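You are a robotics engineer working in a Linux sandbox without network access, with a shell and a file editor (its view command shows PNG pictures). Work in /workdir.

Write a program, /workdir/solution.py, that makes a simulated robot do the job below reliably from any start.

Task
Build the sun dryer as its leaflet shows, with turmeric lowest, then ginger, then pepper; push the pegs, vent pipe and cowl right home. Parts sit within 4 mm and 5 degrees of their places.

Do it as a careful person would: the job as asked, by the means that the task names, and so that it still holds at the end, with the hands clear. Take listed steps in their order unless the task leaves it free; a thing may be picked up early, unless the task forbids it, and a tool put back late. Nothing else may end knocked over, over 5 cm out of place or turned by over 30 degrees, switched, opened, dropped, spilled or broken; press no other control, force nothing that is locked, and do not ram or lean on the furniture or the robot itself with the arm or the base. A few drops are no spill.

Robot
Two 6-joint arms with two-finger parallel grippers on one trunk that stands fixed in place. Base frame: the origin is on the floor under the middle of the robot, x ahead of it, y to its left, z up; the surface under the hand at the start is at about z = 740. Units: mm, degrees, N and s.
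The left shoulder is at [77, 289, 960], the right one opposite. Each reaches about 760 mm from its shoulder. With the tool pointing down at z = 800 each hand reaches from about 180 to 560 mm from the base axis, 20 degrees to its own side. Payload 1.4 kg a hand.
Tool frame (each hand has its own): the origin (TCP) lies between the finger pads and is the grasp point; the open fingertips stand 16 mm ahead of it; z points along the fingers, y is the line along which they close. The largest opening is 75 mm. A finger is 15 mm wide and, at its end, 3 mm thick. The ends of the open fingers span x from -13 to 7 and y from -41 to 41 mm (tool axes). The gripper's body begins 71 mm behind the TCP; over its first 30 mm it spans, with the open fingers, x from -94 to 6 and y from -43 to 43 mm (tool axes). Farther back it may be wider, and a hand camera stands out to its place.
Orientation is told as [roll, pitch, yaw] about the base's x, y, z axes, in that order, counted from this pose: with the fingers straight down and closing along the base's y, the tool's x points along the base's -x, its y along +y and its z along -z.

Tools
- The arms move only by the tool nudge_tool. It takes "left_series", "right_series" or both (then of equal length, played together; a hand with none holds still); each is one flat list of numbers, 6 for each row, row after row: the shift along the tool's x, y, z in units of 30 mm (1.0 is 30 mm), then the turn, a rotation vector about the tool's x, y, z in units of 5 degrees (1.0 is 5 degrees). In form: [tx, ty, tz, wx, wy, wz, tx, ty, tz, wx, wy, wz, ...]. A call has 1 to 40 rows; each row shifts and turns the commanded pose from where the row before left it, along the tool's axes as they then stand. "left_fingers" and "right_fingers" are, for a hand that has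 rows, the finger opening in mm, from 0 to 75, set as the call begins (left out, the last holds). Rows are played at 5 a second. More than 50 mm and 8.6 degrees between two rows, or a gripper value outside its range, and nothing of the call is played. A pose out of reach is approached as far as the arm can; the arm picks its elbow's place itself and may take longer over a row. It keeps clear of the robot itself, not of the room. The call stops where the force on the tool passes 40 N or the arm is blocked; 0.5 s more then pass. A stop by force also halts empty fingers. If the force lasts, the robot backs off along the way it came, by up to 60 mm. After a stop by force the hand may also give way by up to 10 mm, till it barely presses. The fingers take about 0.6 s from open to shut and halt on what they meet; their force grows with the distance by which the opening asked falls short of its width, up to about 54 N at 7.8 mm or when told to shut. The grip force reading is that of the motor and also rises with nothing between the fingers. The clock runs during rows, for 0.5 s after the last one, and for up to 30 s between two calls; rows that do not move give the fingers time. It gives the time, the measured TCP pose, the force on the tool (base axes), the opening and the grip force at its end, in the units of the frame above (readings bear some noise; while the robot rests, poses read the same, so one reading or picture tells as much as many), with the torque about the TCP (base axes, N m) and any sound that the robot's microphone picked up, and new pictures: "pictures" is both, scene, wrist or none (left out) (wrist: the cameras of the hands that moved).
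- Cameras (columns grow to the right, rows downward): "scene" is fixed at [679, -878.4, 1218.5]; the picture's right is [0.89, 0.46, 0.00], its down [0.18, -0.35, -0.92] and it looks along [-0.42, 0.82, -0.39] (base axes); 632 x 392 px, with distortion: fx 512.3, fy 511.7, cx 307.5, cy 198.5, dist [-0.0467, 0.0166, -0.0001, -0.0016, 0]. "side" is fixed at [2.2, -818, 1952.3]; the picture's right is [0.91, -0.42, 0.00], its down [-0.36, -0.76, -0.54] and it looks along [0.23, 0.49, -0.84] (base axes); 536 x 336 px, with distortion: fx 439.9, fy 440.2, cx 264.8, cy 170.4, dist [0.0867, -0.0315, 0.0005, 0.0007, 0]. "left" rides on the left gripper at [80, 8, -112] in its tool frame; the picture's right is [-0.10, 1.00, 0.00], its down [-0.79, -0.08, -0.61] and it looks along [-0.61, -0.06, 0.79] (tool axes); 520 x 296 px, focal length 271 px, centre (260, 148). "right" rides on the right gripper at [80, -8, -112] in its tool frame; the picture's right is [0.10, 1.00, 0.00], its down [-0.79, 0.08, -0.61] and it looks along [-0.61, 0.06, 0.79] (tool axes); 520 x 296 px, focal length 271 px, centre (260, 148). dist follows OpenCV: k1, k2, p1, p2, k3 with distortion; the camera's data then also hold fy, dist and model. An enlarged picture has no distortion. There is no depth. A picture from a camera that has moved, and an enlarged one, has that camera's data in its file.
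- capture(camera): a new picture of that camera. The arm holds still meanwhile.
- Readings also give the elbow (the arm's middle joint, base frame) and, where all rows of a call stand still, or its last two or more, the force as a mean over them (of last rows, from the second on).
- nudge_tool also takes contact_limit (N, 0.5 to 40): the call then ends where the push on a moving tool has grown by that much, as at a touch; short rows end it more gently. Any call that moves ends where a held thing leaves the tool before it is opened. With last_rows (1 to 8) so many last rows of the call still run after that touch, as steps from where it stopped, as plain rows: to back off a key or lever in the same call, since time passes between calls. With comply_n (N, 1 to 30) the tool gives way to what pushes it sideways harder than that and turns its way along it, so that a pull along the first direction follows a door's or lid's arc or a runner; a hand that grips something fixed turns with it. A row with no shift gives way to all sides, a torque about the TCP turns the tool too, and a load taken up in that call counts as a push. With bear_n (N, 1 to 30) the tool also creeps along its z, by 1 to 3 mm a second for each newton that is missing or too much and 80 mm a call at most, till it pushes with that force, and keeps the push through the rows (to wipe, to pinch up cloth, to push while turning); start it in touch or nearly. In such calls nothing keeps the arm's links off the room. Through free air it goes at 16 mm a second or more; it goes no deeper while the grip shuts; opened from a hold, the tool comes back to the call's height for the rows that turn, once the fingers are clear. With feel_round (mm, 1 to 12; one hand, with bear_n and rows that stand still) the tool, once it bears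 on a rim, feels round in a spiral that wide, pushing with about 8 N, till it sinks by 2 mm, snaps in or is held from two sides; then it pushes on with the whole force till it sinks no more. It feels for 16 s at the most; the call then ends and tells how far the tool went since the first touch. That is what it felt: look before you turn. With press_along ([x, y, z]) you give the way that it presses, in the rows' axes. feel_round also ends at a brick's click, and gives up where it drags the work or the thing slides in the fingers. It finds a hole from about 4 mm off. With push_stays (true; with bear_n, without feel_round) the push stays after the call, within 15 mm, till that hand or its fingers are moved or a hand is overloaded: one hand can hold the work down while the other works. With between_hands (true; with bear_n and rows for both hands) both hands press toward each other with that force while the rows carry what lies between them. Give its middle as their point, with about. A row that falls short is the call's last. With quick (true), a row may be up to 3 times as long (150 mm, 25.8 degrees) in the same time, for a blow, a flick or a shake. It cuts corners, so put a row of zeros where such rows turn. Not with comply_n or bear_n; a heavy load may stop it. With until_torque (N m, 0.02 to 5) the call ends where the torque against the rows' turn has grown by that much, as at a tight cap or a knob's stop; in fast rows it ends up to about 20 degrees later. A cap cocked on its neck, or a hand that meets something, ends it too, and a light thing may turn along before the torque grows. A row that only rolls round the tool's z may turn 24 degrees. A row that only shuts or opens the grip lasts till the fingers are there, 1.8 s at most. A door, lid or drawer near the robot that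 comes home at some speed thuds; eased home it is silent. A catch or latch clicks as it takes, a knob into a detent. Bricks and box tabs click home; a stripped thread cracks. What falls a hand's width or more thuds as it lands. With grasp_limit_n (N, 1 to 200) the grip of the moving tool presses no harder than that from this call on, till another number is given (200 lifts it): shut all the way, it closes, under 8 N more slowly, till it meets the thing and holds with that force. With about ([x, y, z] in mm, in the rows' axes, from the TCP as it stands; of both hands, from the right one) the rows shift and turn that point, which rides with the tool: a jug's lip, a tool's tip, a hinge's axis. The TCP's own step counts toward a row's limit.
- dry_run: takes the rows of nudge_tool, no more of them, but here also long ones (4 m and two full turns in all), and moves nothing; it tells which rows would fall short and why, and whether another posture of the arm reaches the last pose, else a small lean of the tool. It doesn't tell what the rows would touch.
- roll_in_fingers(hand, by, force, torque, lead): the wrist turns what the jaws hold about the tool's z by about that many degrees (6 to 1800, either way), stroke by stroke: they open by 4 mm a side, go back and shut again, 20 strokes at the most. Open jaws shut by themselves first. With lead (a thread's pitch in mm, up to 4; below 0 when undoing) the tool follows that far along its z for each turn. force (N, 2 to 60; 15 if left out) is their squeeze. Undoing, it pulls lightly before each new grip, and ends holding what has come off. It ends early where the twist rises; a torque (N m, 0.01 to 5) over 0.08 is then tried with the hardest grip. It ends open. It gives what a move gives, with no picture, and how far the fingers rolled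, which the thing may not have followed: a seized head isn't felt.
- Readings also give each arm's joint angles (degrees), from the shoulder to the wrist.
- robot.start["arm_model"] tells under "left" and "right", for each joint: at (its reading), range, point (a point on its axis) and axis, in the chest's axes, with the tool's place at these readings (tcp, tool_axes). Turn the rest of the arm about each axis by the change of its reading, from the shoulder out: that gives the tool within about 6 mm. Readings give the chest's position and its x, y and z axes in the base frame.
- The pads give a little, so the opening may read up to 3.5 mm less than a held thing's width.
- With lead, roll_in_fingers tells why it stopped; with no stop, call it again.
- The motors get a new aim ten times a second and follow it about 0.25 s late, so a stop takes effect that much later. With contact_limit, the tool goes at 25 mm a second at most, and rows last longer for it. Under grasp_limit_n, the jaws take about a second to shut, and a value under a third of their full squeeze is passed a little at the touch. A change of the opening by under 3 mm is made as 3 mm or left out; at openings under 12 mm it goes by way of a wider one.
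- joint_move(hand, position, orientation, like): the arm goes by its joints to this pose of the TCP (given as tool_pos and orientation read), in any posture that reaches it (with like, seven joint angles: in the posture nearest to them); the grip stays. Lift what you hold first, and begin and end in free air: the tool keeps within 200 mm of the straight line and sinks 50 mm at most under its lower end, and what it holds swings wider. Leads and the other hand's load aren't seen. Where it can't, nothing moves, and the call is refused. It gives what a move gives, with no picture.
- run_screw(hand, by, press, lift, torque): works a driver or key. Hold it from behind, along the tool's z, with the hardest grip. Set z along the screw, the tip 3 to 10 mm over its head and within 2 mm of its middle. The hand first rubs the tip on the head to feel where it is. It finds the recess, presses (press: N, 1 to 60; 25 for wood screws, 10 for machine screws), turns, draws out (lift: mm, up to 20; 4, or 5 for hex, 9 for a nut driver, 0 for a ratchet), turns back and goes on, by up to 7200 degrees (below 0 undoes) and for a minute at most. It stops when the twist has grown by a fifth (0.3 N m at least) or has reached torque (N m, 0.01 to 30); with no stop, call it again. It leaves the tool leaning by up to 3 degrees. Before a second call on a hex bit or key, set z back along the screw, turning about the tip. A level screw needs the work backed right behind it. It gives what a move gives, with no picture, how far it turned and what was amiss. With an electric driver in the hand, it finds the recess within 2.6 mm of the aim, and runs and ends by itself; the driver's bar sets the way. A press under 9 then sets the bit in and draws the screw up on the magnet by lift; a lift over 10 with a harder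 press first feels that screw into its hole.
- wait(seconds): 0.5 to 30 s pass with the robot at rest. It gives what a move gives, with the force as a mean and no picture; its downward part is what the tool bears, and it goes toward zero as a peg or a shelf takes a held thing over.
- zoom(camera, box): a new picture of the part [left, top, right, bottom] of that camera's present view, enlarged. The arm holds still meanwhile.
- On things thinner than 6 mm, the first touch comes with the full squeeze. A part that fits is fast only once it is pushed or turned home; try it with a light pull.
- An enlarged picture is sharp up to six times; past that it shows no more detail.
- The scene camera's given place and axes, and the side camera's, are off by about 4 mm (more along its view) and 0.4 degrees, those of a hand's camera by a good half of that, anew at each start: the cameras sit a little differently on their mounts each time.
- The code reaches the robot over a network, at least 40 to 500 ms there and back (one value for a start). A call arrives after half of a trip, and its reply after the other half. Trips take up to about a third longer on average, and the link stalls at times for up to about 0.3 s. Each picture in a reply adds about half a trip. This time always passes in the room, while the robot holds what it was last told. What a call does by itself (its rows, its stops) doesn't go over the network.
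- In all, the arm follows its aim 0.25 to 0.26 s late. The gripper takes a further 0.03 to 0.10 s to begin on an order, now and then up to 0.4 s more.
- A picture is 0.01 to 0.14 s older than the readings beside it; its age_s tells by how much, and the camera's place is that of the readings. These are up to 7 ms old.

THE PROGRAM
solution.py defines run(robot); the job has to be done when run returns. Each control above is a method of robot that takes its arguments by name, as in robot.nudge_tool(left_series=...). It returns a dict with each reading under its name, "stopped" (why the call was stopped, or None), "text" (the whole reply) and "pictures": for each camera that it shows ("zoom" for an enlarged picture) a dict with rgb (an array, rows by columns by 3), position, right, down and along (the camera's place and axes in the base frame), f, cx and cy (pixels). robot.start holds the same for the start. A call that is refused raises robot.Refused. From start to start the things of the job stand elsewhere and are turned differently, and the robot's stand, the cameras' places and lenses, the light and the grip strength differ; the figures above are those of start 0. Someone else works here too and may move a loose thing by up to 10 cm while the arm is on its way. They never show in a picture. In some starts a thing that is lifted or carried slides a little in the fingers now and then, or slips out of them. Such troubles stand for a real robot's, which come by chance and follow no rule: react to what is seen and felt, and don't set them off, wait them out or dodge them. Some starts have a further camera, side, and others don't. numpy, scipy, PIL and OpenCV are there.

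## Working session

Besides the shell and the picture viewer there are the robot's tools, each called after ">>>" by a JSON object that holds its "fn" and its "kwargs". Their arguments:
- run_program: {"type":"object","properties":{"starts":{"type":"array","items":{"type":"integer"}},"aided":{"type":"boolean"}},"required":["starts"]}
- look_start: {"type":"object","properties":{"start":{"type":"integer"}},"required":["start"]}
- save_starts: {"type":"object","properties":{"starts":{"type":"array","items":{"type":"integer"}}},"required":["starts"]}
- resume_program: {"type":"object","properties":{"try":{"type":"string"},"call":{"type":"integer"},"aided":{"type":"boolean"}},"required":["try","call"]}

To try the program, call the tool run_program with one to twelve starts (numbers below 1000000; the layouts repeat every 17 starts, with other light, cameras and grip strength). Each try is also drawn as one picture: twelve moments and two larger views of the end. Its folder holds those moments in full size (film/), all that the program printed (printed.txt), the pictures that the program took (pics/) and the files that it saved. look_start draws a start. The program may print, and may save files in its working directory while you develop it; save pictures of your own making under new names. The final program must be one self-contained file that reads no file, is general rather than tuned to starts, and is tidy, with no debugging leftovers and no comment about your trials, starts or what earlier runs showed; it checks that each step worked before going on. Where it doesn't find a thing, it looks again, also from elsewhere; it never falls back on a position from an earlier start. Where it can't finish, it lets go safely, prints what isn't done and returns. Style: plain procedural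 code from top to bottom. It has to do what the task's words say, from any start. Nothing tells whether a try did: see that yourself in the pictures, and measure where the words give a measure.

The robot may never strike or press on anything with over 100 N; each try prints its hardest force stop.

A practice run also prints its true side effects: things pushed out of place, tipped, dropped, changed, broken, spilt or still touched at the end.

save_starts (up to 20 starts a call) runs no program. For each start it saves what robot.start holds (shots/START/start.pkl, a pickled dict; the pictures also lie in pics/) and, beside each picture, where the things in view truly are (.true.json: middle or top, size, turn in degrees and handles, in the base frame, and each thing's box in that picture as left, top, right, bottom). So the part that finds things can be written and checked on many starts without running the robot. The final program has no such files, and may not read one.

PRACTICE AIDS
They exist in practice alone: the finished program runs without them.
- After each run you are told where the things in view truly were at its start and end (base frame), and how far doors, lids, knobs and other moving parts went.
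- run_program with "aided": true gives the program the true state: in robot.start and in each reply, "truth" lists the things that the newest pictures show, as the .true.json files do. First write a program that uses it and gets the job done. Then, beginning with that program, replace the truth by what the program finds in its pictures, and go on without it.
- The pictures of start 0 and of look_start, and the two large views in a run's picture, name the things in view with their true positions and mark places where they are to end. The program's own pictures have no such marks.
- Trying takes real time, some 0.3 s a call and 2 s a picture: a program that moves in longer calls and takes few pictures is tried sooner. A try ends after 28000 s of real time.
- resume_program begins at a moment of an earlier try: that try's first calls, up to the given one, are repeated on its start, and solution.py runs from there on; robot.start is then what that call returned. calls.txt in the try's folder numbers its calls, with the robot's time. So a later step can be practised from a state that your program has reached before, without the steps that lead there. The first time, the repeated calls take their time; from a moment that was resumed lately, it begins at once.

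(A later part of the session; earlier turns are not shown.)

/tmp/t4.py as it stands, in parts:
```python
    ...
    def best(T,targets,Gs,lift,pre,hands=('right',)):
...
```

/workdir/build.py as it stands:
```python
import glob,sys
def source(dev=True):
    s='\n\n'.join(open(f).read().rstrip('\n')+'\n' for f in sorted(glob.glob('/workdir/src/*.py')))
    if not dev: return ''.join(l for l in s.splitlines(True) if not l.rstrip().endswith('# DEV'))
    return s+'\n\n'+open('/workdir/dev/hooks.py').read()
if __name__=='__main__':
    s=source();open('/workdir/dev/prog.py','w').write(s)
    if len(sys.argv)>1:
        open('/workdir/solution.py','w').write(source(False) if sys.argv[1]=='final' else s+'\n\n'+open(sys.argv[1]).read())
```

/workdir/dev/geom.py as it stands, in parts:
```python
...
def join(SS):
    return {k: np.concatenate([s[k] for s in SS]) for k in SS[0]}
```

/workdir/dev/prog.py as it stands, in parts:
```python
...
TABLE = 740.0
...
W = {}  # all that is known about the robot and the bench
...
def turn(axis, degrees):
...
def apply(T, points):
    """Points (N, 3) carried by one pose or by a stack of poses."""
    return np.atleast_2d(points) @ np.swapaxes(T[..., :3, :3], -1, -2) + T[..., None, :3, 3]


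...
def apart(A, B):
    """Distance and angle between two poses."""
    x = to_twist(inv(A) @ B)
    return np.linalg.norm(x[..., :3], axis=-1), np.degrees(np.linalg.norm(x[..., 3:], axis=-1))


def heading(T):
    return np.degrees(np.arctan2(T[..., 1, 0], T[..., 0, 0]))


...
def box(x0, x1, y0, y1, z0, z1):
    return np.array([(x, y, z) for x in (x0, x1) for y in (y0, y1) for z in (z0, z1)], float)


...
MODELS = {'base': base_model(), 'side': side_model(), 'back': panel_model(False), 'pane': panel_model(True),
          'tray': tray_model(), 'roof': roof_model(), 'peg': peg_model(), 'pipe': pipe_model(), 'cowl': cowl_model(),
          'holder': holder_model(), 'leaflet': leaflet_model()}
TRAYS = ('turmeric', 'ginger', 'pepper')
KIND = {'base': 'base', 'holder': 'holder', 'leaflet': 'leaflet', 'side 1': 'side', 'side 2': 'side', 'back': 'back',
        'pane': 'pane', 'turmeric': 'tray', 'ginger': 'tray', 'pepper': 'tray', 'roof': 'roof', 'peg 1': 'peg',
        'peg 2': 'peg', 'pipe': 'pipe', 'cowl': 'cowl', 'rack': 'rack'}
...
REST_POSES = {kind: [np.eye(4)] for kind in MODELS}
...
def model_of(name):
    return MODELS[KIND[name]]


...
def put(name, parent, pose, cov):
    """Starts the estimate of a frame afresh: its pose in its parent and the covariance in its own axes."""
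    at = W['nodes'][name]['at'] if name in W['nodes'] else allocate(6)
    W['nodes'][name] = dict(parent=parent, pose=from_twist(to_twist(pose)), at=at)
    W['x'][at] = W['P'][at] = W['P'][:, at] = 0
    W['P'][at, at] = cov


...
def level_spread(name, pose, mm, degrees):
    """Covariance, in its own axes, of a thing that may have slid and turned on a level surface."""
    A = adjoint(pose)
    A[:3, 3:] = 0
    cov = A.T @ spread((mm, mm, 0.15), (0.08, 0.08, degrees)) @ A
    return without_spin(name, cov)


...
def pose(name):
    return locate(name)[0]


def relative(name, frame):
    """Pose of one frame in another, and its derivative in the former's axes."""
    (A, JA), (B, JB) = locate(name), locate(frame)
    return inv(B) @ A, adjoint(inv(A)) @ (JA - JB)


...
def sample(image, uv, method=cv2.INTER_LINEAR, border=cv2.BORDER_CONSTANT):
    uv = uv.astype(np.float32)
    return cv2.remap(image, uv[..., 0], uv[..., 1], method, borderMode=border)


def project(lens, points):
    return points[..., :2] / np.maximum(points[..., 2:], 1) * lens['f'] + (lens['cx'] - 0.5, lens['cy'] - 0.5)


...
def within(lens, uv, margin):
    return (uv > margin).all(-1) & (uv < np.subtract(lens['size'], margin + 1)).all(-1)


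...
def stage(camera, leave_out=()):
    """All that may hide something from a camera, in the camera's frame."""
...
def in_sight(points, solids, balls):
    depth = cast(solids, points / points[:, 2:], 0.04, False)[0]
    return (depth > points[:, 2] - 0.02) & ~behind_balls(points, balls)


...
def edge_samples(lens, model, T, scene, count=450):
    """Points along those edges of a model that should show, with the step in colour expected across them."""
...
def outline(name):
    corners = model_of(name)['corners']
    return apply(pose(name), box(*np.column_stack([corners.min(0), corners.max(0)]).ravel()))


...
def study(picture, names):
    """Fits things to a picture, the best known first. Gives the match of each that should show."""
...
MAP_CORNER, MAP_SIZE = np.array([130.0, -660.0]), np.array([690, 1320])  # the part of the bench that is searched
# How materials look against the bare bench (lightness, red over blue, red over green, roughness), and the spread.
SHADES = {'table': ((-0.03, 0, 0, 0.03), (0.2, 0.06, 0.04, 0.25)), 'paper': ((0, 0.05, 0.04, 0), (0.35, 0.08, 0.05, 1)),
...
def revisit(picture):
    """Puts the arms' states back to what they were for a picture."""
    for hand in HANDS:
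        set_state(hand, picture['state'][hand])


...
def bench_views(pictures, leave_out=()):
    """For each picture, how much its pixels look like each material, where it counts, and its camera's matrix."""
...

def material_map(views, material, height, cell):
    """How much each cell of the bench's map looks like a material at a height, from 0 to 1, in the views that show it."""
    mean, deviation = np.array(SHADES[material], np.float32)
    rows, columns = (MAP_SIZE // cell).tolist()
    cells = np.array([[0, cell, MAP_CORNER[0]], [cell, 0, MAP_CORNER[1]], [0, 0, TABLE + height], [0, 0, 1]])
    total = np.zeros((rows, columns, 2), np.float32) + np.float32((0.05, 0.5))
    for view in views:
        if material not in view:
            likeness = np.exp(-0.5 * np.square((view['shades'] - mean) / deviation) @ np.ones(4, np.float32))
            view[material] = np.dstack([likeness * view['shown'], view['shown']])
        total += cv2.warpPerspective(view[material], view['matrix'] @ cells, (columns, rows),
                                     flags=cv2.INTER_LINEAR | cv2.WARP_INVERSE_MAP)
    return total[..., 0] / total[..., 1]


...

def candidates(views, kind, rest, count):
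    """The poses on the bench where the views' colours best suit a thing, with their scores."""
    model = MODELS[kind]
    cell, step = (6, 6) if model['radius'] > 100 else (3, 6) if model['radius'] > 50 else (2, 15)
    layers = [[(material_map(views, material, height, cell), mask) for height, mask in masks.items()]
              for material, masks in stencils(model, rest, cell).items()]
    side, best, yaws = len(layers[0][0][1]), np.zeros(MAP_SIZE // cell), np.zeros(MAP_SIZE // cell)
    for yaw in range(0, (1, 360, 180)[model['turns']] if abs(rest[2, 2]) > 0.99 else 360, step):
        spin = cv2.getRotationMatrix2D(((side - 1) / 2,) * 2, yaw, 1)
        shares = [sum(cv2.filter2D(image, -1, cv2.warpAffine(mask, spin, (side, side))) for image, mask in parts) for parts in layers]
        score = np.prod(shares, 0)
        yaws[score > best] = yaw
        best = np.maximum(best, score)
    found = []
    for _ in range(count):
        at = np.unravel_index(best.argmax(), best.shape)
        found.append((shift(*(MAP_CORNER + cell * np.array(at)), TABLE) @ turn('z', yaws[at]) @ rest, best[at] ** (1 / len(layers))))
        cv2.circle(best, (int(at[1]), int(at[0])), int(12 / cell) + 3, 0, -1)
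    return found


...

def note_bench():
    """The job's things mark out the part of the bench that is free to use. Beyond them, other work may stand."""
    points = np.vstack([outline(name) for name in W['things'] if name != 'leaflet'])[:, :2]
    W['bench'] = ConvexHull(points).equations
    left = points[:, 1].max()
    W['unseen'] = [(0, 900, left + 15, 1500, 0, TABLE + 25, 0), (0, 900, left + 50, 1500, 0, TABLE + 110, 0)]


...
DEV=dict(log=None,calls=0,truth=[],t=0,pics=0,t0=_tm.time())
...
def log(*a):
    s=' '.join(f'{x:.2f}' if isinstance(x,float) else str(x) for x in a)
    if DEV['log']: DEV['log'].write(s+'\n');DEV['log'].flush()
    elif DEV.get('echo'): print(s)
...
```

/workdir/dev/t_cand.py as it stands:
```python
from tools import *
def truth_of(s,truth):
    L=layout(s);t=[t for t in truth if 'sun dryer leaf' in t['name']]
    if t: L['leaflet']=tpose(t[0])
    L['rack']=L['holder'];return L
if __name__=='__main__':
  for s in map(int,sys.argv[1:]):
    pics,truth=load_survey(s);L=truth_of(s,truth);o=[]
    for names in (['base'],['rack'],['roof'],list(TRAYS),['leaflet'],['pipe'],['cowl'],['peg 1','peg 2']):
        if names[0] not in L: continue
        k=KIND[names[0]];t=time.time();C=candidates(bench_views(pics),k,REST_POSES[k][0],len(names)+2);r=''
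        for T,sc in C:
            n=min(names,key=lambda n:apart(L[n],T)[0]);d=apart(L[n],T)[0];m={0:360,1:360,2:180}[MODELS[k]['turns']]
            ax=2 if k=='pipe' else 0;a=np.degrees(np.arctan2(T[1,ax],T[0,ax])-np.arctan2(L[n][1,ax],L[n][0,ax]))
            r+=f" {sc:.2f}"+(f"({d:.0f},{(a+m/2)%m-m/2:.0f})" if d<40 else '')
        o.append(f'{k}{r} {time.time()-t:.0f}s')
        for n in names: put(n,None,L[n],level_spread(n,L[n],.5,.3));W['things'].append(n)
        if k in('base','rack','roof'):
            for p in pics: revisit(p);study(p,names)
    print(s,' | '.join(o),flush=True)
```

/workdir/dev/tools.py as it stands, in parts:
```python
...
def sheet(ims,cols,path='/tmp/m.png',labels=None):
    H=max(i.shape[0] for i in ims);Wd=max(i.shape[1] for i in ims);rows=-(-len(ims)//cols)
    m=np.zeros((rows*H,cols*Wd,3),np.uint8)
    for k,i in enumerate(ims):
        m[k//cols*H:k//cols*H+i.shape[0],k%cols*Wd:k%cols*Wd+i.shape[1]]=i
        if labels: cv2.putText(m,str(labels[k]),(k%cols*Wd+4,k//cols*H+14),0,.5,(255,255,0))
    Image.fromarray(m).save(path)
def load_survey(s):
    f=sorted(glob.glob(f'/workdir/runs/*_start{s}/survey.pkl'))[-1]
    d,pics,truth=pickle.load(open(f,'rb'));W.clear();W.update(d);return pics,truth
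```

View /tmp/m.png

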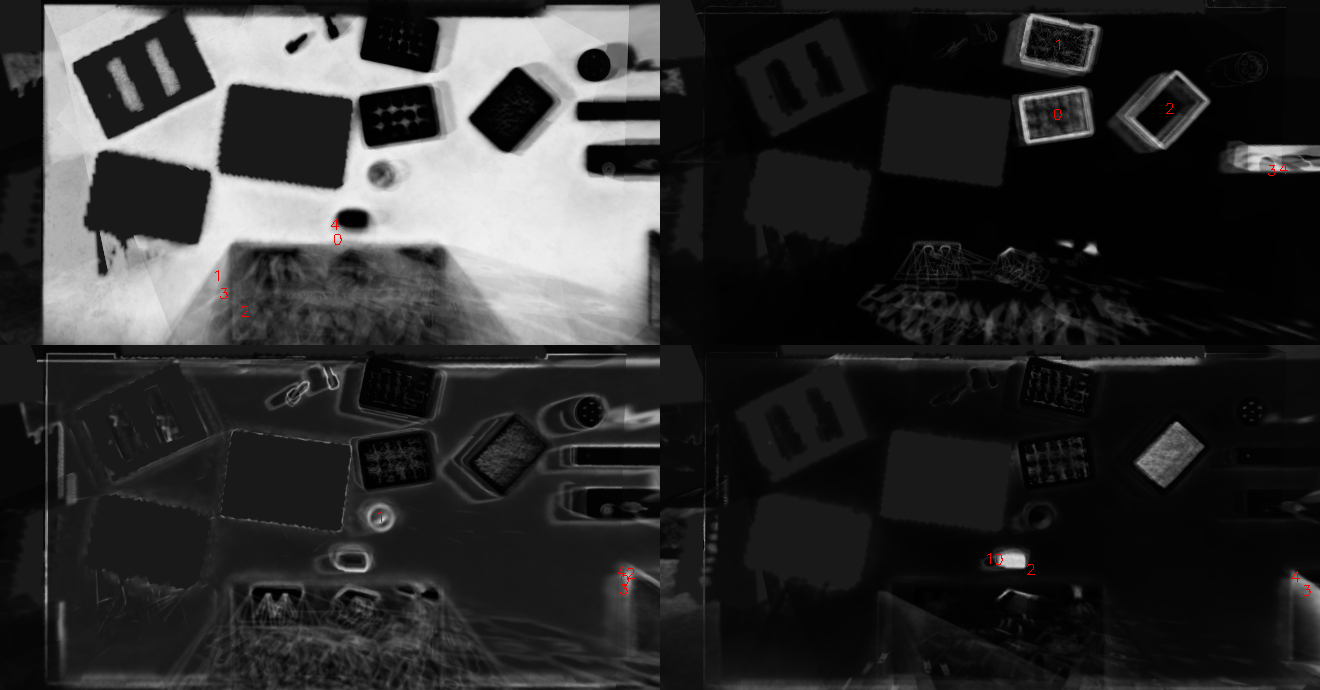

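```bash
cd /workdir && python3 - <<'E'
s=open('src/50_finding.py').read()
s=s.replace('''def material_map(views, material, height, cell):
    """How much each cell of the bench's map looks like a material at a height, from 0 to 1, in the views that show it."""''','''def material_map(views, material, height, cell, unseen=0.1):
    """How much each cell of the bench's map looks like a material at a height, from 0 to 1, in the views that show it."""''')
s=s.replace("np.float32((0.05, 0.5))","np.float32((0.5 * unseen, 0.5))")
s+='''

def study_stored(pictures, name):
    """Fits a thing to earlier pictures in turn. Gives its mean match, counted down where few of them show it."""
    matches = []
    for picture in pictures:
        revisit(picture)
        matches += study(picture, [name]).values()
    return np.sum(sorted(matches)[-3:]) / (min(len(matches), 3) + 0.25)


def by_sight(pictures, name):
    """The pictures that show a thing, those with the most of it first."""
    worths = []
    for picture in pictures:
        revisit(picture)
        samples = edge_samples(picture, model_of(name), relative(name, picture['eye'])[0], stage(picture['camera'], [name]), 100)
        worths.append(samples['weight'].sum())
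    return [pictures[k] for k in np.argsort(worths)[::-1] if worths[k] > 4]


def find(name, pictures, rests, near=None):
    """Searches stored pictures for a thing in the given rest poses, perhaps only near a point. Tells whether it was found."""
    now, kind = dict(state=dict(W['state'])), KIND[name]
    W['things'] = [other for other in W['things'] if other != name]
    put(name, None, np.eye(4), np.eye(6))
    views, before, results = bench_views(pictures), (W['x'], W['P']), []
    for T, _ in sorted([found for rest in rests for found in candidates(views, kind, rest, 6, near)], key=lambda found: -found[1]):
        W['x'], W['P'] = before[0].copy(), before[1].copy()
        put(name, None, T, level_spread(name, T, 3 + model_of(name)['radius'] / 12, 6))
        shown = by_sight(pictures, name)
        results.append((study_stored(shown[:4], name), W['x'], W['P'], W['nodes'][name], shown[4:]))
        log('   candidate', name, T[:2, 3], heading(T), results[-1][0])  # DEV
        if results[-1][0] > SURE_MATCH:
            break
    match, W['x'], W['P'], W['nodes'][name], others = max(results, key=lambda result: result[0])
    if match > FAIR_MATCH:
        study_stored(others, name)
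        W['things'].append(name)
    else:
        W['x'], W['P'] = before
    revisit(now)
    return match > FAIR_MATCH


def name_trays(pictures):
    """Tells the three trays apart by their contents: turmeric is the reddest, pepper the darkest."""
    now, colours = dict(state=dict(W['state'])), {name: [] for name in TRAYS}
    inside = np.array([(x, y, 5.0) for x in range(-45, 46, 6) for y in range(-27, 28, 6)])
    for picture, name in itertools.product([picture for picture in pictures if picture['shades'] is not None], TRAYS):
        revisit(picture)
        scene, points = stage(picture['camera'], [name]), apply(relative(name, picture['eye'])[0], inside)
        uv = project(picture, points)
        shown = within(picture, uv, 2) & (points[:, 2] > 20) & in_sight(points, scene['solids'], scene['balls'])
        colours[name] += list(sample(picture['shades'], uv[None])[0, shown])
    revisit(now)
    means = {name: np.mean(colours[name], 0) for name in TRAYS}
    log('   trays', means)  # DEV
    turmeric = max(TRAYS, key=lambda name: means[name][2])
    pepper, ginger = sorted(set(TRAYS) - {turmeric}, key=lambda name: means[name][0] + means[name][1])
    W['nodes'].update(zip(TRAYS, [W['nodes'][name] for name in (turmeric, ginger, pepper)]))


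def note_bench(pictures):
    """Notes the outline of the bare bench, and boxes around what stands on it and is no part of the job."""
    now, views = dict(state=dict(W['state'])), bench_views(pictures)
    revisit(now)
    bare = cv2.erode(np.uint8(material_map(views, 'table', 0, 3) > 0.6), np.ones((5, 5)))
    corners = cv2.convexHull(cv2.findNonZero(bare))
    W['bench'] = ConvexHull(MAP_CORNER + 3 * corners[:, 0, ::-1]).equations
    strange, W['unseen'] = cv2.fillConvexPoly(np.zeros_like(bare), corners, 1), []
    for low, high in ((0, 35), (45, 120)):
        strange = cv2.morphologyEx(strange & (material_map(views, 'table', low, 3, 1.0) < 0.45), cv2.MORPH_OPEN, np.ones((4, 4)))
        for column, row, columns, rows, _ in cv2.connectedComponentsWithStats(strange)[2][1:]:
            (x0, y0), (x1, y1) = MAP_CORNER + 3 * np.array([(row - 1, column - 1), (row + rows, column + columns)])
            W['unseen'].append((x0, x1, y0, y1, 0, TABLE + high, 0))
'''
s=s.replace("def candidates(views, kind, rest, count):","def candidates(views, kind, rest, count, near=None):")
s=s.replace('''    found = []
    for _ in range(count):''','''    if near is not None:
        best *= np.linalg.norm(MAP_CORNER + cell * np.moveaxis(np.indices(best.shape), 0, -1) - near[:2], axis=2) < 170
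    found = []
    for _ in range(count):''')
s=s.replace("# How materials look","FAIR_MATCH, SURE_MATCH = 0.55, 0.72\n# How materials look")
open('src/50_finding.py','w').write(s)
s=open('src/65_sites.py').read()
s=s[:s.index('def note_bench')].rstrip()+'\n'
open('src/65_sites.py','w').write(s)
E
python3 build.py; cd dev; cat > t_find.py <<'E'
from t_cand import *
import prog
def survey_of(s,verbose=False):
    pics,truth=load_survey(s);L=truth_of(s,truth);o=[];t0=time.time();lines=[]
    prog.log=lambda *a: lines.append(a)
    for n in ('base','rack','roof')+TRAYS+('leaflet','pipe','cowl','peg 1','peg 2'):
        k=KIND[n];lines.clear();ok=find(n,pics,REST_POSES[k][:1]);c=[f'{a[-1]:.2f}' for a in lines if 'candidate' in a[0]]
        r=n[:3]+('' if ok else ' FAIL')+' '+'/'.join(c)
        same=[m for m in L if KIND[m]==k]
        if ok and same:
            T=pose(n);m=min(same,key=lambda m:apart(L[m],T)[0]);d=apart(L[m],T)[0];M={0:360,1:360,2:180}[MODELS[k]['turns']]
            ax=2 if k=='pipe' else 0;a=np.degrees(np.arctan2(T[1,ax],T[0,ax])-np.arctan2(L[m][1,ax],L[m][0,ax]))*(k!='cowl')
            r+=f"({d:.0f},{(a+M/2)%M-M/2:.0f})"
        o.append(r)
    name_trays(pics);o.append(str([round(apart(L[n],pose(n))[0]) for n in TRAYS]));note_bench(pics)
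    print(s,' | '.join(o),f"{len(W['unseen'])} boxes {time.time()-t0:.0f}s",flush=True)
    return pics,L
if __name__=='__main__':
    for s in map(int,sys.argv[1:]):
        pics,L=survey_of(s)
        pickle.dump(({k:v for k,v in W.items() if k!='layers'},L),open(f'/tmp/found{s}.pkl','wb'))
E
python3 t_find.py 17 18 19 20 21 > /tmp/p0.txt 2>&1 & python3 t_find.py 22 23 24 25 > /tmp/p1.txt 2>&1; wait; cat /tmp/p0.txt /tmp/p1.txt
```

```text
17 bas 0.87(9,1) | rac 0.85(5,0) | roo 0.86(5,-0) | tur 0.87(6,-0) | gin 0.88(6,0) | pep 0.83(5,0) | lea 0.81(6,-0) | pip 0.91(5,-0) | cow 0.18/0.74(7,0) | peg 0.89(6,-1) | peg 0.44/0.83(6,-0) | [6, 5, 6] 16 boxes 15s
18 bas 0.87(5,0) | rac 0.83(7,0) | roo 0.84(7,0) | tur 0.88(6,-1) | gin 0.88(5,0) | pep 0.89(6,0) | lea 0.80(10,1) | pip 0.88(7,-0) | cow 0.70/0.14/0.75(7,0) | peg 0.92(8,-0) | peg 0.89(8,0) | [7, 7, 7] 10 boxes 15s
19 bas 0.84(5,1) | rac 0.78(5,-0) | roo 0.82(4,-0) | tur 0.83(5,-0) | gin 0.89(3,0) | pep 0.87(2,-0) | lea 0.25/0.74(2,1) | pip 0.91(1,-0) | cow 0.69/0.76(3,0) | peg 0.86(2,0) | peg 0.85(2,-1) | [2, 2, 2] 13 boxes 15s
20 bas 0.84(5,0) | rac 0.84(5,-0) | roo 0.87(4,-1) | tur 0.87(4,0) | gin 0.88(4,-0) | pep 0.85(4,-0) | lea 0.84(5,0) | pip 0.90(5,0) | cow 0.77(7,0) | peg 0.91(8,-0) | peg 0.90(9,0) | [9, 9, 9] 16 boxes 15s
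21 bas 0.88(7,-1) | rac 0.85(8,-1) | roo 0.85(8,-1) | tur 0.89(6,-0) | gin 0.90(5,0) | pep 0.30/0.90(6,-1) | lea 0.78(11,1) | pip 0.89(8,-0) | cow 0.72/0.68/0.11/0.75(10,0) | peg 0.88(12,-0) | peg 0.89(12,0) | [10, 10, 8] 19 boxes 15s
22 bas 0.88(9,-0) | rac 0.85(12,-0) | roo 0.87(12,-1) | tur 0.88(9,-1) | gin 0.91(9,-1) | pep 0.89(7,-1) | lea 0.76(12,-0) | pip 0.89(11,-0) | cow 0.70/0.78(10,0) | peg 0.90(11,-0) | peg 0.91(11,-0) | [10, 9, 8] 12 boxes 14s
23 bas 0.88(1,0) | rac 0.85(3,0) | roo 0.85(2,-0) | tur 0.90(3,-0) | gin 0.90(3,-0) | pep 0.88(3,-0) | lea 0.77(5,2) | pip 0.89(2,0) | cow 0.80(5,0) | peg 0.92(5,-0) | peg 0.89(5,0) | [4, 5, 5] 16 boxes 15s
24 bas 0.88(10,0) | rac 0.85(10,-0) | roo 0.85(9,1) | tur 0.88(9,-0) | gin 0.87(10,0) | pep 0.88(10,-0) | lea 0.83(10,0) | pip 0.90(9,0) | cow 0.76(12,0) | peg 0.90(14,1) | peg 0.91(14,-1) | [13, 12, 12] 12 boxes 15s
25 bas 0.84(7,0) | rac 0.83(5,-0) | roo 0.88(5,0) | tur 0.86(5,-0) | gin 0.89(5,-1) | pep 0.86(4,-0) | lea 0.79(3,-1) | pip 0.71/0.90(3,0) | cow 0.78(4,0) | peg 0.89(4,-0) | peg 0.86(4,1) | [5, 4, 3] 14 boxes 14s
```

```bash
cd /workdir/dev && cat > t_v.py <<'E'
from tools import *
def topview(k=.36):
    im=np.full((int(750*k),int(1400*k),3),255,np.uint8);px=lambda P:np.int32(np.column_stack([(700-P[:,1])*k,(850-P[:,0])*k]))
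    for n in W['things']:
        cv2.polylines(im,[cv2.convexHull(px(outline(n)))],True,(0,120,0))
    for b in W['unseen']: cv2.polylines(im,[cv2.convexHull(px(box(*b[:6])))],True,(255,0,0) if b[5]>800 else (0,0,255))
    g=np.indices(im.shape[:2]).reshape(2,-1).T;P=np.column_stack([850-g[:,0]/k,700-g[:,1]/k]);out=(P@W['bench'][:,:2].T+W['bench'][:,2]).max(1)>0
    im[out.reshape(im.shape[:2])]//=2;return im
ims=[]
for s in range(17,26):
    d,L=pickle.load(open(f'/tmp/found{s}.pkl','rb'));W.clear();W.update(d);ims.append(topview())
sheet(ims,3,labels=range(17,26))
E
python3 t_v.py
```

```text
(no output)
```

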